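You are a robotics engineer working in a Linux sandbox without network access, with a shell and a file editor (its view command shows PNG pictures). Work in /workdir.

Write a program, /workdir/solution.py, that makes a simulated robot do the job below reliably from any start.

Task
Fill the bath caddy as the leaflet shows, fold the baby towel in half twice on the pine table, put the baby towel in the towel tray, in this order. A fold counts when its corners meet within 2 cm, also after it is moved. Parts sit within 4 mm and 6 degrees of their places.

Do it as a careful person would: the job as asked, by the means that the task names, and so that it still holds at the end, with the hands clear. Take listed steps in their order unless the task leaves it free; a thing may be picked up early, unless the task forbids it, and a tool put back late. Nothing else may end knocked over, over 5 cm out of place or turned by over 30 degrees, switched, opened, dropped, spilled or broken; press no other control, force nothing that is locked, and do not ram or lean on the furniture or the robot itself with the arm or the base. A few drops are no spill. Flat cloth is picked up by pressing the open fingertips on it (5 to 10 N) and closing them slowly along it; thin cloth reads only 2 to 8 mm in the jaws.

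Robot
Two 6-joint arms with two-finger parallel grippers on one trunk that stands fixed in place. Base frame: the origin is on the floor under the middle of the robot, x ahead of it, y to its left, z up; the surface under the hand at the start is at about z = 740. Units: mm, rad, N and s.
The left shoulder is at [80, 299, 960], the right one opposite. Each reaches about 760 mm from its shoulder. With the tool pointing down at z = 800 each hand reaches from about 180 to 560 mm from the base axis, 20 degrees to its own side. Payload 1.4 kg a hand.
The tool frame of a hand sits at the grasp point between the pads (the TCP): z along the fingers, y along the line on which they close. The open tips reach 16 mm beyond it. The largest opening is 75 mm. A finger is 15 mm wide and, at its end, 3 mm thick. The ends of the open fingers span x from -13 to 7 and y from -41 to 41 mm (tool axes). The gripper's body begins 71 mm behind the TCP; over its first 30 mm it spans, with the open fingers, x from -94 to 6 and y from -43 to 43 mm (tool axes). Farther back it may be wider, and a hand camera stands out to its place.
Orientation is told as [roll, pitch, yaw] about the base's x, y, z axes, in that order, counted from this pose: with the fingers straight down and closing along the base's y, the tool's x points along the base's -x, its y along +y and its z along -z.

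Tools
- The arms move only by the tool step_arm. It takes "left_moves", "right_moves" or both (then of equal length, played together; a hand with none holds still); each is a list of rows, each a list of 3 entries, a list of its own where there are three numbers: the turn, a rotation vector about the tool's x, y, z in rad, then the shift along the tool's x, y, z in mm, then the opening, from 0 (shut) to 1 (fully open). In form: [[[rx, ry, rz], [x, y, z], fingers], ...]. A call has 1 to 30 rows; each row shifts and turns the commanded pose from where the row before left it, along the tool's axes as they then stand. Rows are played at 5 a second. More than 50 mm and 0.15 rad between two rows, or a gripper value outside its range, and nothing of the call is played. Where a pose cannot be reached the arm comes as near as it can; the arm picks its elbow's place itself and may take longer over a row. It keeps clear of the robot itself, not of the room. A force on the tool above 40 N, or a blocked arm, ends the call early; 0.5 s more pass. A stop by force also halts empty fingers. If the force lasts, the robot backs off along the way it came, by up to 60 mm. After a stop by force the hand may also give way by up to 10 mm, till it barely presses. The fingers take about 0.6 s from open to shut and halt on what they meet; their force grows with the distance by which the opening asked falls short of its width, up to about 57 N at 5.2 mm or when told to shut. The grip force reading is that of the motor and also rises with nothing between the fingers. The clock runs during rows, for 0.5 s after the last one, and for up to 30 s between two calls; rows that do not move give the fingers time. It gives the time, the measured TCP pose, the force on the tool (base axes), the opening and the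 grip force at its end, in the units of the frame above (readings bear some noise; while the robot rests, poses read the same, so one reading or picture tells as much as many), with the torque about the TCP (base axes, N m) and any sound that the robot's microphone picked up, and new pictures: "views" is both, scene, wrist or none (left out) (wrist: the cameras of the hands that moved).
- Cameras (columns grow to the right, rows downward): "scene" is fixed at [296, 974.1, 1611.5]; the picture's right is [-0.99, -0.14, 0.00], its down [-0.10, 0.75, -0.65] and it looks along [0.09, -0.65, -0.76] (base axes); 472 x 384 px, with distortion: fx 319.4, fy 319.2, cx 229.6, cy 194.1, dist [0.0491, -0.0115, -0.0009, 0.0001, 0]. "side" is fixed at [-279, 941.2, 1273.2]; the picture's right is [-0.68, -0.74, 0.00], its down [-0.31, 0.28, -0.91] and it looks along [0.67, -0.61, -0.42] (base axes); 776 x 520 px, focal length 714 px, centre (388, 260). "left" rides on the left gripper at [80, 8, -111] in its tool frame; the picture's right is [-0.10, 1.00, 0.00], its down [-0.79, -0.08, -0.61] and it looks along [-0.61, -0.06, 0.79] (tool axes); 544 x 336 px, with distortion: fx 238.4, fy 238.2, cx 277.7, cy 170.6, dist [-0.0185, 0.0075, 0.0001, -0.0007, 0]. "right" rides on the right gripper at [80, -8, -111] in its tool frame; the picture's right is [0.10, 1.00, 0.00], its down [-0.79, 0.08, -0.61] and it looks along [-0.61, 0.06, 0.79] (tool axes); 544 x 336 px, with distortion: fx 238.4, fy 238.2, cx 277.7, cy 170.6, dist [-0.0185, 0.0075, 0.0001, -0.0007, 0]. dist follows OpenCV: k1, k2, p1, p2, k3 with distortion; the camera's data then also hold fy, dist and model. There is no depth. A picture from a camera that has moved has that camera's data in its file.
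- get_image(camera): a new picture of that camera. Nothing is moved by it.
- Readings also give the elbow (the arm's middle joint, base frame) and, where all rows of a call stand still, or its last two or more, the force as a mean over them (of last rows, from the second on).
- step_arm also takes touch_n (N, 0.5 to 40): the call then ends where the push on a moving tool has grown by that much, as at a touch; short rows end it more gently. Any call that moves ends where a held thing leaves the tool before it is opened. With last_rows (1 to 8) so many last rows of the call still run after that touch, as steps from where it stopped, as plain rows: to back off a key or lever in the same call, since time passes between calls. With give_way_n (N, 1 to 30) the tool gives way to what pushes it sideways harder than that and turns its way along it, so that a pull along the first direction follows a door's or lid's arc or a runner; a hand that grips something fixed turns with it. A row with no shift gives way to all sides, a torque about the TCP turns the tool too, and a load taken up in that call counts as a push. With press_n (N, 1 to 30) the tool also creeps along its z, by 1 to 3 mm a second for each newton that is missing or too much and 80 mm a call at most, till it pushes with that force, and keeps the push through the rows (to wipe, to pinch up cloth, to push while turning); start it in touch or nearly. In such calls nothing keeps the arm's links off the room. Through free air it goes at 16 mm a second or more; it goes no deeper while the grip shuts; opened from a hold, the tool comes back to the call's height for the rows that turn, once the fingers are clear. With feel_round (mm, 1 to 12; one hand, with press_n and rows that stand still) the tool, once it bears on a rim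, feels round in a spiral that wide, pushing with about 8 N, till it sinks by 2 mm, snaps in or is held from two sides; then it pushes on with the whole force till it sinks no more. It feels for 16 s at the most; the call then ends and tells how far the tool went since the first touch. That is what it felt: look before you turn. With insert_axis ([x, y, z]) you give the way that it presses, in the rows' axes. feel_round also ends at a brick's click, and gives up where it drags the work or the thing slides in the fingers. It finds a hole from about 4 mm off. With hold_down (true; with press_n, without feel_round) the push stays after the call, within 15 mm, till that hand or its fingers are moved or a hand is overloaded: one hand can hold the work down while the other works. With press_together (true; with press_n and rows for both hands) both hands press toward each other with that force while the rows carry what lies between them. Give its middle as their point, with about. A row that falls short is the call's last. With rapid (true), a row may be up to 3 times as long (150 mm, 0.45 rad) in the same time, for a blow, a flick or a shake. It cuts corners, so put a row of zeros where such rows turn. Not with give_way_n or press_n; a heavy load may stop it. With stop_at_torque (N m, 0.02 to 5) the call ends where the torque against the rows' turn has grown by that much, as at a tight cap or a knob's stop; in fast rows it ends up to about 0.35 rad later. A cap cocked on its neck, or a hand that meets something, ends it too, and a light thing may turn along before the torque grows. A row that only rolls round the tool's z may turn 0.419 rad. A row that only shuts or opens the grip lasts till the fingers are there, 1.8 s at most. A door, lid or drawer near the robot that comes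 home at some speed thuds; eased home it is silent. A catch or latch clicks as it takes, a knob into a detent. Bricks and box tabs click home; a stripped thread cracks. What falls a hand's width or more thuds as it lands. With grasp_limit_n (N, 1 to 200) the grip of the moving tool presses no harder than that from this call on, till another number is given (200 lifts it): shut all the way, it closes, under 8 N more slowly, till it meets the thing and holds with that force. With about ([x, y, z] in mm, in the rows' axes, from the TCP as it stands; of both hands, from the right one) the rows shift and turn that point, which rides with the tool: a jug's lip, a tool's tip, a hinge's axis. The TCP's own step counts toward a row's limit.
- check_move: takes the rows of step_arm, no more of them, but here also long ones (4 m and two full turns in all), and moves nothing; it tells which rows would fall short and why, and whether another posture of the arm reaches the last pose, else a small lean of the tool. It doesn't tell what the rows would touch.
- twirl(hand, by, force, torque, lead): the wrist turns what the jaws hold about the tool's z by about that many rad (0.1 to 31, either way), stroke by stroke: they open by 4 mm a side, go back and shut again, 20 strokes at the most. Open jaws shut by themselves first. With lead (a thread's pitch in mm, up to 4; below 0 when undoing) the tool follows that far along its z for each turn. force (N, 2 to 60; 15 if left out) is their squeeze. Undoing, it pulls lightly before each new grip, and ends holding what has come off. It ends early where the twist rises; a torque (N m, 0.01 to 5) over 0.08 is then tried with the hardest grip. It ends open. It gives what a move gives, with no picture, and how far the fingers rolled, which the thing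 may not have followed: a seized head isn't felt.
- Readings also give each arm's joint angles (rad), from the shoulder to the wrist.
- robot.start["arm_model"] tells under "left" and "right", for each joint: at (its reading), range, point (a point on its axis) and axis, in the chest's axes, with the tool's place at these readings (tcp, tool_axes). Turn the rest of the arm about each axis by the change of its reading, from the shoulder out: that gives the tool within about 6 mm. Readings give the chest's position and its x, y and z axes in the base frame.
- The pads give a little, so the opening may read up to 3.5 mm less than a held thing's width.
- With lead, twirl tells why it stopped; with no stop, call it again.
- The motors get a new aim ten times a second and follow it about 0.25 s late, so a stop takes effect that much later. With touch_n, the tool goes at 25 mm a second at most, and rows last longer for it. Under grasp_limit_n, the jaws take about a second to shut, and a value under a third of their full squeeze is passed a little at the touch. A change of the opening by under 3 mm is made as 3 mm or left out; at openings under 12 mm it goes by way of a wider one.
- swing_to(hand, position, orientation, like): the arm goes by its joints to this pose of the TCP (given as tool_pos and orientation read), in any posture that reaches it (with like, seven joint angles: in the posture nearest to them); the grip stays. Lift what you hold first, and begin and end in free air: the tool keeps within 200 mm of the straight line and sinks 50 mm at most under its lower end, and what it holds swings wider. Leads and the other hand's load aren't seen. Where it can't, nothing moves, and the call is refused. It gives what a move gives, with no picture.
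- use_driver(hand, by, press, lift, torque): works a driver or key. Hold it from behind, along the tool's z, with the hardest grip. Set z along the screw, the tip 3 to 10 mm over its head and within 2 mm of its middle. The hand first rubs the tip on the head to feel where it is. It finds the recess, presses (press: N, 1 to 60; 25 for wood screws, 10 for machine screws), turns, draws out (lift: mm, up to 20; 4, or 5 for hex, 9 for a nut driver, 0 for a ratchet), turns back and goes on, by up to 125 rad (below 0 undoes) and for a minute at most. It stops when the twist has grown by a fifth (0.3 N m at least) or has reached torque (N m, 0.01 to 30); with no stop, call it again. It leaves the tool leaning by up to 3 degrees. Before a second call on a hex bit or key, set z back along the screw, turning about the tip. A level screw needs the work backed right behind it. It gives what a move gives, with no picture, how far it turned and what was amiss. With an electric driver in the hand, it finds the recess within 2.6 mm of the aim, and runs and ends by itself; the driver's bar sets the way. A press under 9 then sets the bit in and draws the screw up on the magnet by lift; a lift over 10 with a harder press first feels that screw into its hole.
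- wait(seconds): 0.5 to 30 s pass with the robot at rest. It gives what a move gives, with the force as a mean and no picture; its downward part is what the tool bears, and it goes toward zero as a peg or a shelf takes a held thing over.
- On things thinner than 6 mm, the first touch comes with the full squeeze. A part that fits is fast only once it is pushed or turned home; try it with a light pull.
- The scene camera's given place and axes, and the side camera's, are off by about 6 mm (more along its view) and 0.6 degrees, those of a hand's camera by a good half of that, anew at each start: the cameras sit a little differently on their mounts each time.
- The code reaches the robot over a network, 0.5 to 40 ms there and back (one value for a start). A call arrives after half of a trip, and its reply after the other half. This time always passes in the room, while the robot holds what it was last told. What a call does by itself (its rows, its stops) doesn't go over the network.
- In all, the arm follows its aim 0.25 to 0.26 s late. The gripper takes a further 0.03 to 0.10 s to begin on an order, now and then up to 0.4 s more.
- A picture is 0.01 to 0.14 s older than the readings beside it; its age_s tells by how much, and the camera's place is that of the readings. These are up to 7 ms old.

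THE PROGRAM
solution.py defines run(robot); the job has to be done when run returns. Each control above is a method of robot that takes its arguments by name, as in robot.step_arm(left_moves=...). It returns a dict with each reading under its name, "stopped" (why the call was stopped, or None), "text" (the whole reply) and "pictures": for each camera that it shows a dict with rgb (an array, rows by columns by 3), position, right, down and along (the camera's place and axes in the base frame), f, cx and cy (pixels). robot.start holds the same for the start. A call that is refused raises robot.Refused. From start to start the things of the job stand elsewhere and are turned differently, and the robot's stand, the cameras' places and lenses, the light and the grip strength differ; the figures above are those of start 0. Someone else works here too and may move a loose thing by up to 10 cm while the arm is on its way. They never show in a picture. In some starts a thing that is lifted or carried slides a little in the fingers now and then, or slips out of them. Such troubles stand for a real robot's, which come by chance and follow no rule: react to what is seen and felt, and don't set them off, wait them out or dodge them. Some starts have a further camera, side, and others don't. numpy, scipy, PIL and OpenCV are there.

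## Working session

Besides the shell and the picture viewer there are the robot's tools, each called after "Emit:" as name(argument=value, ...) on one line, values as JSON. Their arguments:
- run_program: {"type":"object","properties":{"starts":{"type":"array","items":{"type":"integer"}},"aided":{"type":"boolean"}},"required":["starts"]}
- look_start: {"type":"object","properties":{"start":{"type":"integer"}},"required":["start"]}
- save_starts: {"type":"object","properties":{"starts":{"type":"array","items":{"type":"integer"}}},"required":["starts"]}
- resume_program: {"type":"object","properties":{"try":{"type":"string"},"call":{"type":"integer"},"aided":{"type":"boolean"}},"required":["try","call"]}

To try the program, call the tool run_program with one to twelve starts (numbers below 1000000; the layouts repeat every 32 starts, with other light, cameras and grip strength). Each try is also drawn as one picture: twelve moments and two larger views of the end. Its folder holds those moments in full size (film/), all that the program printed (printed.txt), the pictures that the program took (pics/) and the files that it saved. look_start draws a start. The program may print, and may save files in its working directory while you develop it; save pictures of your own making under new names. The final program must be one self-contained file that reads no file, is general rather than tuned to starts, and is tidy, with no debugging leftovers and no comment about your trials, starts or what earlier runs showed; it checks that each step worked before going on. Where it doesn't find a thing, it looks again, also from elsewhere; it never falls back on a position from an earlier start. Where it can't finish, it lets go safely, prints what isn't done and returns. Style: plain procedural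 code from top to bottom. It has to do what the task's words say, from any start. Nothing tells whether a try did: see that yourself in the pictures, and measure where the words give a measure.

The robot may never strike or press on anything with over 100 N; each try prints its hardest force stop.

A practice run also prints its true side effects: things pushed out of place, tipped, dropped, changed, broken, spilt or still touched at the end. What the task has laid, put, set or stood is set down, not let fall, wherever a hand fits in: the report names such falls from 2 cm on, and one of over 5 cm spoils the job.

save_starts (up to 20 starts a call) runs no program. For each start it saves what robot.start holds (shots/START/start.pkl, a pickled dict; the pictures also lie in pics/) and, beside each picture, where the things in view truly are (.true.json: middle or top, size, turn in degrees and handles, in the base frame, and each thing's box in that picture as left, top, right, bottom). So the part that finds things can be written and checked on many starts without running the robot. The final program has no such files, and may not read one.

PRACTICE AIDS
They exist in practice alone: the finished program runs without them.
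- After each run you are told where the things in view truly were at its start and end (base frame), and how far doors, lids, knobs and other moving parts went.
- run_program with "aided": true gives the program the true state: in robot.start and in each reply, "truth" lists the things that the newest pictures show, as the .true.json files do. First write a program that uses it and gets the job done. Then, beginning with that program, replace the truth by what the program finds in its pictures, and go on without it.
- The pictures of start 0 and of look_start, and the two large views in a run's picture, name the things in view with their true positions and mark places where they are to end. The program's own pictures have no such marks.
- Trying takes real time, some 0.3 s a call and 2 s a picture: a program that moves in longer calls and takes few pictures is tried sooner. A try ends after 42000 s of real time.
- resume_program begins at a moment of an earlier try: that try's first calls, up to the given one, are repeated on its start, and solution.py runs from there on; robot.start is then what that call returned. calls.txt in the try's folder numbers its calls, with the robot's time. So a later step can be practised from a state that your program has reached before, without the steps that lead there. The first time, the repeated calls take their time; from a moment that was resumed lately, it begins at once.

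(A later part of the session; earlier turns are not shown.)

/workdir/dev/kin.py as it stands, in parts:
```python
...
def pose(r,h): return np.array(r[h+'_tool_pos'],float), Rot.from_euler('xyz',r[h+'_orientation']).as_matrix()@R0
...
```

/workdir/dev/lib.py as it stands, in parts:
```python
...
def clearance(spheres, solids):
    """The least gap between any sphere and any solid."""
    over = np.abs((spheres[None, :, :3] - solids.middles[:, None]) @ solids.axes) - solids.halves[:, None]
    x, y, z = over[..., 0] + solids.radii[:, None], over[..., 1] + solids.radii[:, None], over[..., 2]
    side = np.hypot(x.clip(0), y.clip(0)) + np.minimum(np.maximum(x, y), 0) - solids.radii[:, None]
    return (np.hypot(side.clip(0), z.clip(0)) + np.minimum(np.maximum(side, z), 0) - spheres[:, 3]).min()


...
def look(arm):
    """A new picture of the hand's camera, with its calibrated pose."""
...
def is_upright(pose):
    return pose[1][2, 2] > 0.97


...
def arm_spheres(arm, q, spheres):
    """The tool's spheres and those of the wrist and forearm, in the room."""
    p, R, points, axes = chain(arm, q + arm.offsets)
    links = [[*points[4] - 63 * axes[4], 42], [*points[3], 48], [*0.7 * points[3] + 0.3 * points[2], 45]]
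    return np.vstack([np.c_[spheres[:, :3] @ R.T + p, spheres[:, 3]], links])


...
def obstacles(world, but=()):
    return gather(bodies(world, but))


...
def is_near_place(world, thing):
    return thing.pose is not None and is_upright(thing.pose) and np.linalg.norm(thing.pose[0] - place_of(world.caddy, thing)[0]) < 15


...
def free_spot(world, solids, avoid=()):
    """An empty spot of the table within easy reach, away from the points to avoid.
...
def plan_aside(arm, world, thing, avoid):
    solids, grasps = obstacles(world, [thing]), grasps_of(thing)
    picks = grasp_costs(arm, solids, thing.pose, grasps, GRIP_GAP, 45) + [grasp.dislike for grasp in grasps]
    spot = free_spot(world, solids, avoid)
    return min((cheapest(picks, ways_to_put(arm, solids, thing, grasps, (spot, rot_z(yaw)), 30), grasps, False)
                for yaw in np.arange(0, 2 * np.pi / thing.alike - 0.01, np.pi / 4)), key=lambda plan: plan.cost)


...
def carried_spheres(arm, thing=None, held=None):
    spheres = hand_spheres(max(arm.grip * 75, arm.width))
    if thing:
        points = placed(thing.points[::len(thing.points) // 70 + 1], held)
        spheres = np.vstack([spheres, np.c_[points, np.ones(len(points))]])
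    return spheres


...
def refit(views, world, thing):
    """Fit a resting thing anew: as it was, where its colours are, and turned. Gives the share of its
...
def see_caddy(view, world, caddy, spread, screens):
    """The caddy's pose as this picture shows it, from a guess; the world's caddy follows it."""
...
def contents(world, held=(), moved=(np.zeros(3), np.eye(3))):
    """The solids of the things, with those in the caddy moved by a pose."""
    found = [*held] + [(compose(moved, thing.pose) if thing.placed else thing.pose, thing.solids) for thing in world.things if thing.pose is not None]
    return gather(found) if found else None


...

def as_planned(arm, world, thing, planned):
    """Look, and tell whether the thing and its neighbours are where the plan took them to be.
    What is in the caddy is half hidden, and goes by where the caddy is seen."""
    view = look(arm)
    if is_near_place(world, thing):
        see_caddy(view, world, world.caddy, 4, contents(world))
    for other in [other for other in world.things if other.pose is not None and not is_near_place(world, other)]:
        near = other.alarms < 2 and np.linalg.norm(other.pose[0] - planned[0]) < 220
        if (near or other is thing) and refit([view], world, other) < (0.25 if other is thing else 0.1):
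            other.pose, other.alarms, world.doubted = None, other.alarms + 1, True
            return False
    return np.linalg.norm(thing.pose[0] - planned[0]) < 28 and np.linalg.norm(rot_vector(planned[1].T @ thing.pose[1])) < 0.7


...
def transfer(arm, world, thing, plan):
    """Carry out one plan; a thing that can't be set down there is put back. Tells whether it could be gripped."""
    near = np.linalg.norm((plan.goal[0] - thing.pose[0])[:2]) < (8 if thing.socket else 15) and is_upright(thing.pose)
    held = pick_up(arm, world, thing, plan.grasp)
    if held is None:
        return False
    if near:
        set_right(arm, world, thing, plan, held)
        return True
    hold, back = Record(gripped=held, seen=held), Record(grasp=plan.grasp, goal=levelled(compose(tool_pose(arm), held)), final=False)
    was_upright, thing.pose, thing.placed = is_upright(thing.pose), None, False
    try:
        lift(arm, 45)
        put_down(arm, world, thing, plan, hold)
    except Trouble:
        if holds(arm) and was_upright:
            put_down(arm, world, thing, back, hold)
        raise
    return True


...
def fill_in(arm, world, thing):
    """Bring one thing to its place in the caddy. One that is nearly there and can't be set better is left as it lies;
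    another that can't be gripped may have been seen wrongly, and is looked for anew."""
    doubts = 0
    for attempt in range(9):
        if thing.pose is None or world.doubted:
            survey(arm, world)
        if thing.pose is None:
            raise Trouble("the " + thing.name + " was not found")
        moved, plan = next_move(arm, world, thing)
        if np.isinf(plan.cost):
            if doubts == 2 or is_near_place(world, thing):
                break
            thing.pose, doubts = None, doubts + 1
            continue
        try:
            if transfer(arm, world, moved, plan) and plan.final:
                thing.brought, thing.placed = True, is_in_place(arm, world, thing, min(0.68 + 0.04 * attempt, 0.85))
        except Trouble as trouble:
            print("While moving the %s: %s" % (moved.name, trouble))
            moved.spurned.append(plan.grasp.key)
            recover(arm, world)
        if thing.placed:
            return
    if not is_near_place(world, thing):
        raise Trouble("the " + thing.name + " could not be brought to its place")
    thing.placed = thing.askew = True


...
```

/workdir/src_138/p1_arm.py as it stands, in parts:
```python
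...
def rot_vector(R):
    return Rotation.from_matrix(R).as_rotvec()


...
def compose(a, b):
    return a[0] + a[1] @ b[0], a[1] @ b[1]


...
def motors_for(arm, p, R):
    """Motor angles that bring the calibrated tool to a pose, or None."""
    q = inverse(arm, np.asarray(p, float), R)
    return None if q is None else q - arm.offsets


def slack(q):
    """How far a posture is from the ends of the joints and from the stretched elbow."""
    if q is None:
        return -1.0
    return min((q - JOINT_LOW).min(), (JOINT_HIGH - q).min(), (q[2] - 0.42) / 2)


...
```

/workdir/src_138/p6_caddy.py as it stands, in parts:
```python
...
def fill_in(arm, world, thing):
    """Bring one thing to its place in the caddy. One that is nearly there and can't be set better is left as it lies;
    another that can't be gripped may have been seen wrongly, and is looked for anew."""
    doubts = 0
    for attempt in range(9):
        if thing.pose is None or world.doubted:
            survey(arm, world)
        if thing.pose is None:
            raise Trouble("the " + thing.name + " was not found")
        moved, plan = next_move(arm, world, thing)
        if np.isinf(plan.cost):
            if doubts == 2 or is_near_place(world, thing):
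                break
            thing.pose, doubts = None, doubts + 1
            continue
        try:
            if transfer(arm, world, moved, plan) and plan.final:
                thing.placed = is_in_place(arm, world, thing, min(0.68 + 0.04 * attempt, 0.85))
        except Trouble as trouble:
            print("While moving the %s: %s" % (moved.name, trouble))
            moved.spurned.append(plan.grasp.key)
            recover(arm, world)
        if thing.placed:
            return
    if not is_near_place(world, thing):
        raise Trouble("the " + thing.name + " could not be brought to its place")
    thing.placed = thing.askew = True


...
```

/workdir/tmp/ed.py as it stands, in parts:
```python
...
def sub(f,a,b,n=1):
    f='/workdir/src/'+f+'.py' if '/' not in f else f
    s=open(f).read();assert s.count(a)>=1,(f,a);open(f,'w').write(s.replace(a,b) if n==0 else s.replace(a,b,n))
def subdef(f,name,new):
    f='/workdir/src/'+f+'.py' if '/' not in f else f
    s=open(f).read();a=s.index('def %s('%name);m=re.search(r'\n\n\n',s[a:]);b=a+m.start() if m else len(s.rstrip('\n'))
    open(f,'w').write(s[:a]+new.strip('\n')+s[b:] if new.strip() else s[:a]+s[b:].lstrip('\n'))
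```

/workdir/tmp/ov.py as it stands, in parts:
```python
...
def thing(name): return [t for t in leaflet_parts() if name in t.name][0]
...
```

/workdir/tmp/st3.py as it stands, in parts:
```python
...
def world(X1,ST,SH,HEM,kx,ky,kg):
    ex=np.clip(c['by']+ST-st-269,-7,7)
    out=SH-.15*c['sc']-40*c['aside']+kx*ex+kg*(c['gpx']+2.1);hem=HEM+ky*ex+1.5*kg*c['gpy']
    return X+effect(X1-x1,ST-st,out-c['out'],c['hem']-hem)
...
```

```bash
cd /workdir/tmp && python3 - <<'E'
from ed import *
sub('p6_caddy','thing.brought, thing.placed = True, is_in_place','thing.placed = is_in_place')
sub('p6_caddy','    was_upright, thing.pose, thing.placed = is_upright(thing.pose), None, False\n','    was_upright, thing.pose, thing.placed, thing.brought = is_upright(thing.pose), None, False, plan.final\n')
sub('p5_plan','    spot = free_spot(world, solids, avoid)\n','    spot = free_spot(world, obstacles(world), avoid)\n')
subdef('p6_caddy','as_planned','''
def as_planned(arm, world, thing, planned, grasp):
    """Look, and tell whether the thing is where the plan took it to be, and its neighbours leave room for the hand.
    What is in the caddy is half hidden, and goes by where the caddy is seen."""
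    view = look(arm)
    if is_near_place(world, thing):
        see_caddy(view, world, world.caddy, 4, contents(world))
    for other in [other for other in world.things if other.pose is not None and not is_near_place(world, other)]:
        near = other.alarms < 2 and np.linalg.norm(other.pose[0] - planned[0]) < 220
        if (near or other is thing) and refit([view], world, other) < (0.25 if other is thing else 0.1):
            other.pose, other.alarms, world.doubted = None, other.alarms + 1, True
            return False
    q = motors_for(arm, *compose(thing.pose, grasp.tool))
    return (np.linalg.norm(thing.pose[0] - planned[0]) < 28 and np.linalg.norm(rot_vector(planned[1].T @ thing.pose[1])) < 0.7
            and slack(q) > -0.03 and clearance(arm_spheres(arm, q, carried_spheres(arm)), obstacles(world, [thing])) > -5)
''')
sub('p6_caddy','as_planned(arm, world, thing, planned):','as_planned(arm, world, thing, planned, grasp):',0)
E
grep -n "as_planned" ../src/*.py ../dev/spy*.py | cut -c1-150; sed -n '112,121p' ../src/p1_arm.py; cat ../src/p7_towel.py
```

```text
../src/p6_caddy.py:139:def as_planned(arm, world, thing, planned, grasp):
../src/p6_caddy.py:170:    if len(down) > 1 and not as_planned(arm, world, thing, planned, grasp):
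../src/p6_caddy.py:174:        if not as_planned(arm, world, thing, planned, grasp):
    q = inverse(arm, np.asarray(p, float), R)
    return None if q is None else q - arm.offsets


def slack(q):
    """How far a posture is from the ends of the joints and from the stretched elbow."""
    if q is None:
        return -1.0
    return min((q - JOINT_LOW).min(), (JOINT_HIGH - q).min(), (q[2] - 0.42) / 2)



# ---------------------------------------------------------- seeing the towel
# An edge's frame lies at its middle, with x into the cloth.

TOWEL_LENGTH, TOWEL_WIDTH = 338.0, 260.0
TOWEL_SHAPES = [(345, 260), (175, 269), (178, 138)]
TRAY_PARTS = [(block(228, 188, (0, 18, 4), (28, 18, 0)), "sky")]
TRAY_SOLID = (0, 0, 114, 94, 18, 0, 28)


def with_tray(world):
    return gather(bodies(world) + [(world.tray, [TRAY_SOLID])])


def patch_box(views, colour, height):
    """The frame and the size of the least rectangle round the largest patch of a colour on a level, or None."""
    centre = np.array([450.0, -50.0])
    charts = [from_above(view, colour_map(view, colour), centre, (800, 1200), TABLE + height, 2.0) for view in views]
    share = sum(chart * seen for chart, seen in charts) / (sum(seen for _, seen in charts) + 0.01)
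    rims = cv2.findContours(cv2.morphologyEx(np.uint8(share > 0.4), cv2.MORPH_OPEN, np.ones((3, 3))), cv2.RETR_EXTERNAL, cv2.CHAIN_APPROX_NONE)[0]
    rims = [rim for rim in rims if cv2.contourArea(rim) > 2000]
    if not rims:
        return None
    rim = max(rims, key=cv2.contourArea)
    R = rot_z(wrap(np.radians(cv2.minAreaRect(rim)[2]), np.pi / 2))
    points = (centre + 2 * rim[:, 0] - np.array(share.shape[::-1]) + 1) @ R[:2, :2]
    return (R @ np.r_[(points.min(0) + points.max(0)) / 2, TABLE], R), np.ptp(points, axis=0) + 2


def edge_of(frame, size, quarter, height):
    """An edge of a rectangle and its half length: the near, right, far or left one for quarter 0 to 3."""
    R = frame[1] @ rot_z(quarter * np.pi / 2)
    return (frame[0] - R[:, 0] * size[quarter % 2] / 2 + height * UP, R), size[1 - quarter % 2] / 2


def cloth_ends(view, spots, outward, search, screens):
    """How far out from each spot the picture shows the cloth to end, and where it shows that plainly."""
    offsets = np.arange(-search - 6, search + 6.01, 0.5)
    points = spots[:, None] + offsets[:, None] * outward
    pixels = project(view, points).reshape(*points.shape[:2], 2)
    seen = in_sight(view, pixels) & ~screened(view.p, points.reshape(-1, 3), screens).reshape(points.shape[:2])
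    cloth, unseen = np.cumsum(sample(colour_map(view, "purple"), pixels), 1), np.cumsum(~seen, 1)
    drop = (2 * cloth[:, 12:-12] - cloth[:, :-24] - cloth[:, 24:]) / 12 * (unseen[:, 24:] == unseen[:, :-24])
    return offsets[12 + drop.argmax(1)], drop.max(1) > 0.6


def see_edge(views, edge, half, screens, search=35):
    """An edge of the towel and its half length, as pictures show it and the two edges beside it; None if they don't."""
    for reach in (search, 12):
        lines = [(np.array([[0, y, 0] for y in np.linspace(15 - half, half - 15, 24)]), np.array([-1, 0, 0]))]
        lines += [(np.array([[x, side * half, 0] for x in range(15, 100, 7)]), np.array([0, side, 0])) for side in (1, -1)]
        rows = []
        for (spots, outward), view in product(lines, views):
            found, plain = cloth_ends(view, placed(spots, edge), edge[1] @ outward, reach, screens)
            rows += [[*outward[:2], abs(outward[1]), np.cross(spot, outward)[2] * 1e-3, gap] for spot, gap in zip(spots[plain], found[plain])]
        rows = np.reshape(rows, (-1, 5))
        if (rows[:, 2] == 0).sum() < 6 or (rows[:, 2] == 1).sum() < 4:
            return None
        step = robust_step(rows[:, :4], -rows[:, 4], reach / 6, np.diag(1 / np.square([40, 40, 5, 100])), np.zeros(4))[0]
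        edge, half = compose(edge, (np.r_[step[:2], 0], rot_z(step[3] * 1e-3))), half + step[2]
    return edge, half


def corner_offset(view, edge, side, screens):
    """How far the corner on one side of a long edge lies from where that edge has it, by one picture alone."""
    lines = [([[0, side * y, 0] for y in range(55, 121, 5)], [-1, 0, 0]), ([[x, side * TOWEL_WIDTH / 2, 0] for x in range(7, 50, 3)], [0, side, 0])]
    ends = [(edge[1] @ outward, *cloth_ends(view, placed(np.array(spots, float), edge), edge[1] @ outward, 14, screens)) for spots, outward in lines]
    return sum((outward * np.median(found[plain]) for outward, found, plain in ends if plain.sum() > 3), np.zeros(3))


def hover_at(arm, world, point):
    """Go to high above a point, with the camera on the table ahead."""
    lean = np.interp(np.linalg.norm(point[:2] - shoulder(arm)[:2]), [260, 390, 450, 510], [-0.08, 0.14, 0.28, 0.48])
    R = rot_z(heading(arm, point)) @ rot_y(-lean) @ tool_axes(-heading(arm, point))
    follow((arm, travel(arm, world, lifted(arm, (np.r_[point[:2], TABLE], R), 250))), rest=2)


def view_table(arm, world, place):
    hover_at(arm, world, np.array(place, float))
    return look(arm)


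def see_towel(world):
    """The towel's outline in pictures from both hands, and how often that shows it to be folded (None: crumpled)."""
    views = []
    for places in ([(250, 270), (250, -160)], [(390, 200), (390, -90)], [(300, 420), (330, -330)]):
        views += [view_table(arm, world, place) for arm, place in zip(world.arms, places)]
        box = patch_box(views, "purple", 8)
        if box and len(views) > 2:
            folds = [k for k, shape in enumerate(TOWEL_SHAPES) if np.abs(box[1] - shape).max() < 28]
            return Record(views=views, frame=box[0], size=box[1], folds=folds[0] if folds else None)
    raise Trouble("the towel was not found")


def towel_edge(world, towel, quarter):
    height = (3, 7, 14)[towel.folds or 0]
    found = see_edge(towel.views, *edge_of(*patch_box(towel.views, "purple", height), quarter, height), with_tray(world))
    if found is None:
        raise Trouble("the towel's edge was not seen")
    return found


def tray_in(view, world):
    """Find the tray in a picture, where it was or where its colour is. Its frame has x along its long sides."""
    guesses = [world.tray] if world.tray else []
    box = patch_box([view], "sky", 28)
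    if box and np.abs(np.sort(box[1])[::-1] - np.multiply(TRAY_SOLID[2:4], 2)).max() < 20:
        (p, R), size = box
        guesses.append((p, rot_z(wrap(yaw_of(R) + (size[0] < size[1]) * np.pi / 2, np.pi))))
    fits = [fit_outline([view], TRAY_PARTS, pose, freedom(pose, [10, 10, 3], [10, 10, 60]), None, (12, 8, 5, 3, 2, 2)) for pose in guesses]
    (p, R), share, count = max(fits, key=lambda fit: fit[1] * fit[2], default=((None, None), 0, 0))
    if share < 0.55 or count < 60:
        return None
    world.tray = levelled((np.r_[p[:2], TABLE], R))
    return world.tray


def see_tray(arm, world):
    for place in [(330, -250), (400, -330), (400, -150), (270, -400), (480, -280)]:
        tray = tray_in(view_table(arm, world, place), world)
        if tray:
            return tray
    raise Trouble("the towel tray was not found")


# --------------------------------------------------------- handling the towel
# An edge is taken between one finger on the cloth and one on the table beside it.
# The hand is placed by a point of its own, most often the pinch between the tips.

PINCH = np.array([1.0, 0.0, 12.0])
TILTS = np.arange(-0.7, 0.71, 0.05)


def cloth_pose(arm, solids, point, inward, sense, scoop, aside, opening=None):
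    """The tool's pose for a pinch at a point, with the jaws closing along inward, and how awkward it is. The tips tilt
    to the left by aside, and inward as nearly by scoop as reach and solids allow. With an opening, the inner tip
    is over the point and the lower one on the table."""
    across = np.cross(UP, inward)
    upright = rot(aside * inward) @ tool_axes(np.arctan2(sense * across[1], sense * across[0]))
    best = Record(cost=np.inf, pose=None)
    for dislike, ahead in sorted((16 * (ahead - scoop) ** 2, ahead) for ahead in ([scoop] if opening else TILTS)):
        if dislike > best.cost:
            break
        R = rot(-ahead * across) @ upright
        p = point - R @ PINCH
        if opening:
            tips = [R @ [1, side * (opening / 2 + 1.5), 16] for side in (-sense, sense)]
            p = np.r_[(point - tips[0])[:2], TABLE + 1 - min(tips[0][2], tips[1][2])]
        q = motors_for(arm, p, R)
        if slack(q) > 0.06:
            body = arm_spheres(arm, q, hand_spheres(opening) if opening else PALM)
            gap = min(clearance(body, solids), lowest(body[-len(PALM) - 3:]) - TABLE - 15)
            cost = dislike + (max(1.05 - elbow_bend(arm, q), 0) / 0.3) ** 2 + max(2 - gap, 0) ** 2
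            best = Record(cost=cost, pose=(p, R)) if cost < best.cost else best
    return best


def beside(world, arm, pose, margin=40):
    """The solids in the way of one arm while the other holds a pose, if any."""
    spheres = [] if pose is None else arm_spheres(arm, motors_for(arm, *pose), PALM) + [0, 0, 0, margin]
    return gather(bodies(world) + [((np.array([x, y, z]), np.eye(3)), [(0, 0, r, r, r, -r, r)]) for x, y, z, r in spheres])


def glide(arms, paths, step=18.0, **options):
    """Take each arm's pinch straight through the poses of its path, all arms in step."""
    ways, postures = [[tool_pose(arm), *path] for arm, path in zip(arms, paths)], [[] for _ in arms]
    for k in range(1, len(ways[0])):
        count = max(len(line(arm, way[k - 1], way[k], step, PINCH)) for arm, way in zip(arms, ways))
        for arm, way, run in zip(arms, ways, postures):
            run += line(arm, way[k - 1], way[k], step, PINCH, count)
    reply = follow(*zip(arms, postures), **options)
    gaps = [compose(invert(path[-1]), tool_pose(arm)) for arm, path in zip(arms, paths)]
    if any(np.linalg.norm(p) + 150 * np.linalg.norm(rot_vector(R)) > 45 for p, R in gaps):
        for arm in arms:
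            regain_command(arm, reply)
        raise Trouble("the arms fell short of their goal")


def set_jaws(arms, opening):
    """Go to an opening at once. A halt because the cloth moves in the jaws does no harm."""
    for _ in range(2):
        try:
            return play([(arm, [arm.command] * 2, [opening / 75] * 2) for arm in arms], grasp_limit_n=200)
        except Trouble as trouble:
            print("While working the jaws: %s" % trouble)


def hover_over(arms, world, poses, opening):
    """Bring the open hands over poses; two hands come from the sides."""
    for arm, (p, R) in list(zip(arms, poses))[::-1]:
        arm.grip = opening / 75
        wide = lifted(arm, (p + [10, 50 * arm.side, 0], R), 140) if len(arms) > 1 else lifted(arm, (p, R), 70)
        follow((arm, travel(arm, world, wide)), rest=2)
    if len(arms) > 1:
        glide(arms, [[lifted(arm, pose, height) for height in (130, 70)] for arm, pose in zip(arms, poses)], step=25, rest=2)


def pressing(arm, pose, depth):
    """The pose that a hand strives for to press straight down."""
    return pose[0] - depth * (UP + 0.3 * rot_z(heading(arm, pose[0]))[:, 0]), pose[1]


def press_on(arms, poses, depth, inside=np.zeros(3)):
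    """From above, press the fingertips on the cloth. Gives the poses that the hands then strive for.
    Close to the tray they come down further inside, and make room by going outward."""
    stops = [(inside, 45), (inside, 19), (0, 19), (0, 10)] if inside.any() else [(0, 10)]
    glide(arms, [[lifted(arm, (p + aside, R), height) for aside, height in stops] for arm, (p, R) in zip(arms, poses)], step=10, learn=0.6)
    pressed = [pressing(arm, pose, depth) for arm, pose in zip(arms, poses)]
    try:
        glide(arms, [[pose] for pose in pressed], step=6, learn=0)
    except Trouble as trouble:
        print("While pressing on the towel: %s" % trouble)
        pressed = [((p + pose[0]) / 2, R) for (p, R), pose in zip(pressed, poses)]
        glide(arms, [[pose] for pose in pressed], step=6, learn=0)
    if any(miss(arm, *pose, PINCH)[2] < -12 for arm, pose in zip(arms, poses)):
        raise Trouble("a finger came down on something")
    return pressed


def shut_from_outside(arm, pose, way, opening, rows=4):
    """Shut the jaws while the hand goes a way inward, so that the inner finger doesn't drag the cloth under it."""
    commands = with_leads(arm, line(arm, pose, (pose[0] + way, pose[1]), 1, count=rows))[0]
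    grips = [width / 75 * (width > 12) for width in np.linspace(opening, 0, rows + 1)[1:]]
    try:
        play([(arm, commands + commands[-1:], grips + [0])], grasp_limit_n=200)
    except Trouble as trouble:
        print("While working the jaws: %s" % trouble)
        set_jaws([arm], 0)


def release(arms, opening):
    """Let the cloth go and rise from it."""
    set_jaws(arms, opening)
    for height, step in ((30, 10), (50, 25)):
        glide(arms, [[lifted(arm, tool_pose(arm), height)] for arm in arms], step=step, learn=0)


def hand_poses(world, hold, frame, knot):
    """The poses of the holding hands at a knot (x, y, height, scoop) of a frame whose x points into the cloth
    as it lay, and their cost. At height 0 the open fingers stand on the cloth."""
    (x, y, height, scoop), poses, cost = knot, [], 0
    for arm, aside, offset in zip(hold.arms, hold.asides, hold.offsets):
        point = np.r_[(placed(np.array([x, y + arm.side * (hold.taut if height else hold.apart) / 2, 0]), frame) + offset)[:2], TABLE + height]
        way = cloth_pose(arm, beside(world, hold.arms[0], poses[0] if poses else None), point, frame[1][:, 0], 1 if poses else -1,
                         scoop, aside, None if height else hold.opening)
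        poses, cost = poses + [way.pose], cost + way.cost
    return poses, cost


def reachable_poses(world, hold, frame, knot):
    poses, cost = hand_poses(world, hold, frame, knot)
    if np.isinf(cost + hold.cost):
        raise Trouble("the towel is out of reach")
    return poses


def plan_hold(world, arms, grip, stops):
    """A grip with its arms, its cost, and for each arm the sideways tilt that best suits all stops (frame, knot).
    That tilt stays the same till the release, or the hand would twist the cloth."""
    hold = Record(**vars(grip), arms=arms, asides=[], offsets=[np.zeros(3)] * len(arms), cost=np.inf)
    for count, arm in enumerate(arms):
        chosen, hold.cost = hold.asides[:count], np.inf
        for dislike, aside in sorted((grip.upright * (aside + arm.side * grip.splay) ** 2, aside) for aside in TILTS):
            if dislike < hold.cost:
                trial = Record(**{**vars(hold), "asides": chosen + [aside]})
                cost = dislike + sum(hand_poses(world, trial, *stop)[1] for stop in stops)
                hold.cost, hold.asides = min((hold.cost, hold.asides), (cost, trial.asides))
        if np.isinf(hold.cost):
            break
    return hold
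< truncated lines 285-311 >
...pressed[0], hold.advance * (inward - 0.2 * UP), hold.opening)
    else:
        set_jaws(hold.arms, 0)
    if any(not hold.least < arm.width < hold.least + 9 for arm in hold.arms):
        raise Trouble("the towel's edge was not caught")
    return close[0]


def carry(world, hold, frame, knots):
    """Take the held edge through knots of a frame. Gives the level way by which each hand stays behind the last one."""
    paths = list(zip(*(reachable_poses(world, hold, frame, knot) for knot in knots)))
    glide(hold.arms, paths, learn=0)
    if any(arm.width < 0.6 * hold.least for arm in hold.arms):
        raise Trouble("the towel slipped out of the fingers")
    return np.array([miss(arm, *path[-1], PINCH) for arm, path in zip(hold.arms, paths)]) * [1, 1, 0]


def turned_back(frame):
    return frame[0], frame[1] @ rot_z(np.pi)


def room_for(frame, solids, xs, y):
    """The least gap between the solids and a line on the table, along a frame's x."""
    return clearance(np.c_[placed(np.array([[x, y, 5] for x in xs], float), frame), np.zeros(len(xs))], solids)


def fingertips(opening, upright=12):
    return Record(opening=opening, upright=upright, splay=0, apart=0, taut=0)


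def slide(world, spot, way, depth, height=0):
    """Press the open fingertips on a spot of the towel and draw it along a way."""
    ends = [((p, rot_z(np.pi / 2)), (0, 0, height, 0)) for p in (spot, spot + way)]
    hold = min((plan_hold(world, [arm], fingertips(36), ends) for arm in world.arms), key=lambda hold: hold.cost)
    start, end = (reachable_poses(world, hold, *stop) for stop in ends)
    stand_back(world, hold.arms)
    hover_over(hold.arms, world, start, hold.opening)
    press_on(hold.arms, start, depth)
    glide(hold.arms, [[(end[0][0] - depth * UP, end[0][1])]], step=8, learn=0)
    release(hold.arms, hold.opening)


def let_towel_go(world):
    """After a mishap, lower whatever is still held of the towel, let go and get clear."""
    low = [arm for arm in world.arms if tool_pose(arm)[0][2] < OVER_ALL + 60]
    holding = [arm for arm in low if holds(arm)]
    try:
        if holding:
            glide(holding, [[(np.r_[p[:2], min(p[2], TABLE + 55)], R)] for p, R in map(tool_pose, holding)], learn=0)
    except Trouble as trouble:
        print("While lowering the towel: %s" % trouble)
    try:
        if low:
            release(low, 44)
    except Trouble as trouble:
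        print("While getting clear: %s" % trouble)


def try_on_towel(world, step, *arguments):
    """Give what a step gives, or None after a mishap."""
    try:
        return step(world, *arguments)
    except Trouble as trouble:
        print("While handling the towel: %s" % trouble)
        let_towel_go(world)


# ---------------------------------------------------------- freeing the towel
# A hem that is caught at the foot of the caddy or of a block would drag it along. It is pinched
# up there and levered out over that thing's top edge, which also holds the thing in its place.

def caught_at(world, solids, least_gap):
    """Where the left hem runs into a solid, as a frame with x into that solid; None if it is clear of them."""
    edge, half = towel_edge(world, see_towel(world), 3)
    ys = np.arange(10 - half, half - 10, 4)
    gaps = np.array([room_for(edge, solids, [0], y) for y in ys])
    if gaps.min() > least_gap:
        return None
    y = ys[gaps.argmin()] + 9 * np.sign(ys[gaps < gaps.min() + 8].mean() - ys[gaps.argmin()])
    return turned_back(compose(edge, (np.array([-np.interp(y, ys, gaps), y, 0]), np.eye(3))))


def lever_out(world, wall, opening):
    """Pinch up the cloth at the foot of a wall, and tilt the hand over that wall while bearing down on it."""
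    arm, knots = world.arms[0], [(-12, 0, 0, 0.08)] + [(-14, 0, 1, -tilt) for tilt in (0.2, 0.4, 0.55, 0.7)]
    poses = reachable_poses(world, plan_hold(world, [arm], fingertips(opening, 20), [(wall, knot) for knot in knots]), wall, knots[0])
    inward, along = wall[1][:, 0], wall[1][:, 1]
    stand_back(world, [arm])
    hover_over([arm], world, poses, opening)
    pressed = press_on([arm], poses, 12, -8 * inward)[0]
    shut_from_outside(arm, pressed, 0.35 * opening * inward - 3 * UP, opening, 12)
    if arm.width < 1.5:
        raise Trouble("the cloth was not pinched up")
    pinch, push = placed(PINCH, tool_pose(arm)), give(arm, -18 * UP)
    axes = [rot(tilt * along) @ pressed[1] for tilt in (0, 0.2, 0.4, 0.55, 0.78)]
    steps = [(pinch + share * push - R @ PINCH, R) for R, share in zip(axes, (0.25, 0.45, 0.85, 1, 1))]
    for start, end in zip(steps, steps[1:]):
        follow((arm, line(arm, start, end, 6, PINCH)), learn=0)
    glide([arm], [[(pinch - 10 * inward - R @ PINCH, R) for R in (axes[3], axes[0])]], step=10, learn=0)
    release([arm], 30)


def free_hem(world, crowd):
    """See to it that the flat towel is not caught at any of some bodies. Drawing it away from them shows whether it has come free."""
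    wall = None
    for opening in (54, 58, 50, 62, 54, 58, 50, None):
        wall = try_on_towel(world, caught_at, gather(crowd), 13 if wall else 2.8)
        if wall is None:
            return
        if opening:
            try_on_towel(world, lever_out, wall, opening)
            try_on_towel(world, slide, wall[0] - 200 * wall[1][:, 0], -88 * wall[1][:, 0], 9)
    raise Trouble("the towel's hem is caught")


# ---------------------------------------------------------- folding the towel
# The first fold leaves the top layer a little to the left, because the second
# fold takes more cloth from its outer layer than from its inner one.

SINGLE = Record(opening=36.0, start=(24, 0, 0, 0.1), depth=9.0, advance=0, least=1.2, upright=12, splay=0.15, apart=237.0, taut=253.0)
DOUBLE = Record(opening=44.0, start=(34, 0, 0, 0.4), depth=9.0, advance=17, least=3.0, upright=50, splay=0, apart=0, taut=0)
FOURFOLD = Record(opening=56.0, start=(38, 0, 0, 0.3), depth=9.0, advance=20, least=6.0, upright=20, splay=0, apart=0, taut=0)
FINGER_ROOM = 50.0
STAGGER = 10.5
HEM = 19.0
SHORTFALL = 4.4
SQUARED = -51.0
CLEAR_OF_TRUNK = 230.0


def free_place(world, nearest):
    """A frame for the first fold's line, close to the nearest one possible, with room for the cloth and for a finger at its right."""
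    solids = with_tray(world)
    rims = [(range(-20, 180, 10), 130 + STAGGER, 14), (range(-20, 180, 10), -130, 10), (range(65, 110, 10), -130, FINGER_ROOM)]

    def crowding(shift):
        frame = compose(nearest, (np.r_[shift, 0], np.eye(3)))
        lacks = [max(wanted - room_for(frame, solids, xs, y), 0) for xs, y, wanted in rims]
        return np.square(lacks) @ [1, 1, 0.15] + np.square(shift) @ [0.02, 0.01]
    return compose(nearest, (np.r_[min(product(range(0, 71, 10), range(-60, 61, 3)), key=crowding), 0], np.eye(3)))


def ease_tray_aside(world, distance):
    """Make room beside the towel: the fingertips draw the tray a little to the right by its wall."""
    arm, world.eased = world.arms[1], True
    frame = turned_back(see_tray(arm, world))
    stops = [(frame, (0, y, 21, 0)) for y in (60, 84 + distance, 70 + distance)]
    hold = plan_hold(world, [arm], fingertips(70, 20), stops)
    poses = [reachable_poses(world, hold, *stop)[0] for stop in stops]
    hover_over([arm], world, poses[:1], hold.opening)
    seen = tray_in(look(arm), world)
    if seen and np.linalg.norm(seen[0] - frame[0]) > 10:
        world.eased = False
        raise Trouble("the tray is not where it was")
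    glide([arm], [poses], step=8, learn=0)
    release([arm], hold.opening)
    see_tray(arm, world)


def fold_away(world, towel):
    """The first fold: both hands take the near edge, draw the towel flat and lay that edge on the far one."""
    found = towel_edge(world, towel, 0)
    p, R = found[0]
    slant = SINGLE.apart / 2 * abs(R[1, 0])
    if p[0] - slant < CLEAR_OF_TRUNK:
        far_end = placed(np.array([towel.size[0] / 2 - 75, 18, 0]), towel.frame)
        return slide(world, far_end, np.array([CLEAR_OF_TRUNK + 25 - p[0] + slant, 0, 0]), 6)
    fold = free_place(world, (np.r_[(p + (CLEAR_OF_TRUNK + 42 + slant - p[0]) * R[:, 0])[:2], TABLE], R))
    room = room_for(fold, with_tray(world), range(65, 110, 10), -130)
    if room < FINGER_ROOM - 3 and not world.eased:
        return ease_tray_aside(world, min(FINGER_ROOM + 20 - room, 32))
    far = compose(fold, (np.array([TOWEL_LENGTH / 2, 0, 3]), np.eye(3)))
    draw = [(max(CLEAR_OF_TRUNK + slant - fold[0][0], -65), 0, 25, 0), (-65, 0, 166, 0)]
    lay = np.array([(x, STAGGER, height, 0) for x, height in ((-169, 158), (-68, 88), (-23.5, 43))])
    hold = plan_hold(world, world.arms, SINGLE, [(found[0], SINGLE.start), (fold, draw[0]), (fold, draw[1]), (far, lay[-1])])
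    edge = take_edge(world, hold, found)
    held = np.mean([placed(placed(PINCH, tool_pose(arm)), invert(edge))[0] for arm in hold.arms])
    lay[:, 1] += hold.astray[1]
    carry(world, hold, edge, [(held, 0, 20, 0.05)])
    carry(world, hold, fold, draw)
    seen = see_edge([look(arm) for arm in hold.arms], turned_back(far), TOWEL_WIDTH / 2, with_tray(world), 45)
    if seen:
        corners = placed(np.array([[0, side * TOWEL_WIDTH / 2, 0] for side in (-1, 1)]), compose(invert(far), seen[0]))
        held_deeper = np.clip(6 - 1.3 * corners[:, 0].min(), 0, 18)
        lay[:, 0] -= held_deeper
        far = turned_back(seen[0])
    behind = carry(world, hold, far, lay[:2])
    behind[:, 1] = behind[:, 1].mean()
    hold.offsets = behind + [corner_offset(look(arm), turned_back(far), -arm.side, with_tray(world)) for arm in hold.arms]
    carry(world, hold, far, lay[2:])
    release(hold.arms, 52)


def fold_aside(world, towel):
    """The second fold: one hand takes the middle of the right edge and lays it on the left one.
    The hand has to stay upright for that, so the right one may first draw the towel its way. Where it lets go
    allows for the first fold's stagger (a wider towel), for the hand's tilts and for where it gripped."""
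    edge, half = found = towel_edge(world, towel, 1)
    solids, ways = with_tray(world), []
    room = room_for((edge[0], edge[1] @ rot_z(np.pi / 2)), solids, range(-30, 31, 10), 0)
    grip = Record(**{**vars(DOUBLE), "start": (34, 0, 0, np.interp(room, [22, 38], [0.1, 0.4]))})
    for arm, draw in [(world.arms[0], 0)] + [(world.arms[1], draw) for draw in range(0, 221, 10)]:
        left = compose(edge, (np.array([TOWEL_WIDTH + STAGGER - draw, 0, 0]), np.eye(3)))
        room = room_for((left[0], left[1] @ rot_z(np.pi / 2)), solids, range(-90, 91, 10), TOWEL_WIDTH / 2 + 6)
        if draw and room < 16:
            break
        hold = plan_hold(world, [arm], grip, [(edge, grip.start), (left, (-HEM, 0, 52, -0.15))])
        ways.append((hold.cost + (draw / 400) ** 2 + 0.2 * (room < 38), hold, draw, left))
    _, hold, draw, left = min(ways, key=lambda way: way[0])
    carry(world, hold, take_edge(world, hold, found), [(22, 0, 16, 0.35), (96 - draw - min(draw, 40), 0, 105, 0), (125 - draw, 0, 118, 0)])
    seen = see_edge([look(hold.arms[0])], turned_back(left), half, solids, 45)
    left = turned_back(seen[0]) if seen else left
    scoop = reachable_poses(world, hold, left, (-HEM, 0, 52, -0.15))[0][1][:, 2] @ left[1][:, 0]
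    wider = np.clip(towel.size[1] - TOWEL_SHAPES[1][1], -7, 7)
    shift = wider * np.array([-0.3, -0.7]) + scoop * np.array([20, 15]) + hold.astray[:2] * [-1.5, 1] + [0, 40 * hold.asides[0] - SHORTFALL]
    for x, height in ((-60, 90), (-HEM, 52)):
        hold.offsets = carry(world, hold, left, [(x + shift[0], shift[1], height, -0.15)])
    release(hold.arms, 52)


def put_in_tray(world, towel):
    """Take the folded towel by its back and draw it over the rim into the tray."""
    arm, across = world.arms[1], (np.zeros(3), rot_z(np.pi / 2))
    tray, found = compose(see_tray(arm, world), across), towel_edge(world, towel, 1)
    room = room_for(compose(found[0], across), with_tray(world), range(-30, 31, 10), 0)
    if room < 28:
        return slide(world, towel.frame[0], (52 - room) * towel.frame[1][:, 1], 9, 28)
    way = [(150, 0, 70, 0.3), (100, 0, 80, 0.3), (40, 0, 76, 0.3), (-25, 0, 52, 0.3), (-62, 0, 24, 0.2)]
    hold = plan_hold(world, [arm], FOURFOLD, [(found[0], FOURFOLD.start), (tray, way[0]), (tray, way[-1])])
    carry(world, hold, take_edge(world, hold, found), [(-15, 0, 22, 0.3)])
    carry(world, hold, tray, way[:2])
    seen = tray_in(look(arm), world)
    carry(world, hold, compose(seen, across) if seen else tray, way[2:])
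    release([arm], arm.width + 22)


def see_in_tray(arm, world):
    """From above, how far to the left of the tray's middle the towel's back lies; None if the towel isn't in there."""
    arm.grip = 0.0
    view = view_table(arm, world, (world.tray[0] - 65 * rot_z(heading(arm, world.tray[0]))[:, 0])[:2])
    tray, box = tray_in(view, world), patch_box([view], "purple", 22)
    if tray is None or box is None or np.abs(placed(box[0][0], invert(tray))[:2] / [40, 45]).max() > 1:
        return None
    y = placed(box[0][0], invert(tray))[1] - 66
    found, plain = cloth_ends(view, placed(np.array([[x, y, 18] for x in range(-10, 61, 5)]), tray), -tray[1][:, 1], 25, None)
    return y - (np.median(found[plain]) if plain.any() else 0)


def stroke_top(arm, world, back, height):
    """The top layer falls behind on its way over the rim. Stroke it forward, with the layers under it against the tray's wall."""
    frame = compose(world.tray, (np.zeros(3), rot_z(np.pi / 2)))
    knots = [(x, -25, height, 0) for x in (back + 9, SQUARED + 28)]
    hold = plan_hold(world, [arm], FOURFOLD, [(frame, knot) for knot in knots])
    first, last = (reachable_poses(world, hold, frame, knot)[0] for knot in knots)
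    hover_over([arm], world, [first], 0)
    glide([arm], [[lifted(arm, first, 16)]], step=10, learn=0.6)
    glide([arm], [[first]], step=4, learn=0)
    glide([arm], [[last]], step=5, learn=0)
    release([arm], 0)


def square_up(world):
    """Tell whether the towel lies in the tray, and bring its layers together there."""
    arm = world.arms[1]
    for height in (24, 21, 18):
        back = see_in_tray(arm, world)
        if back is None or back > SQUARED:
            return back is not None
        stroke_top(arm, world, back, height)
    return see_in_tray(arm, world) is not None


def fold_and_put_away(world):
    """Look how far the towel has got and do the next step, till it lies folded in the tray."""
    see_tray(world.arms[1], world)
    free_hem(world, world.stands.values())
    for attempt in range(12):
        towel = see_towel(world)
        away = np.linalg.norm(towel.frame[0] - world.tray[0]) > 70
        if away and towel.folds is None:
            raise Trouble("the towel lies crumpled")
        if away:
            world.folds = towel.folds
            try_on_towel(world, (fold_away, fold_aside, put_in_tray)[towel.folds], towel)
        if world.folds == 2 and try_on_towel(world, square_up):
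            return
    raise Trouble("the towel could not be brought any further")
```

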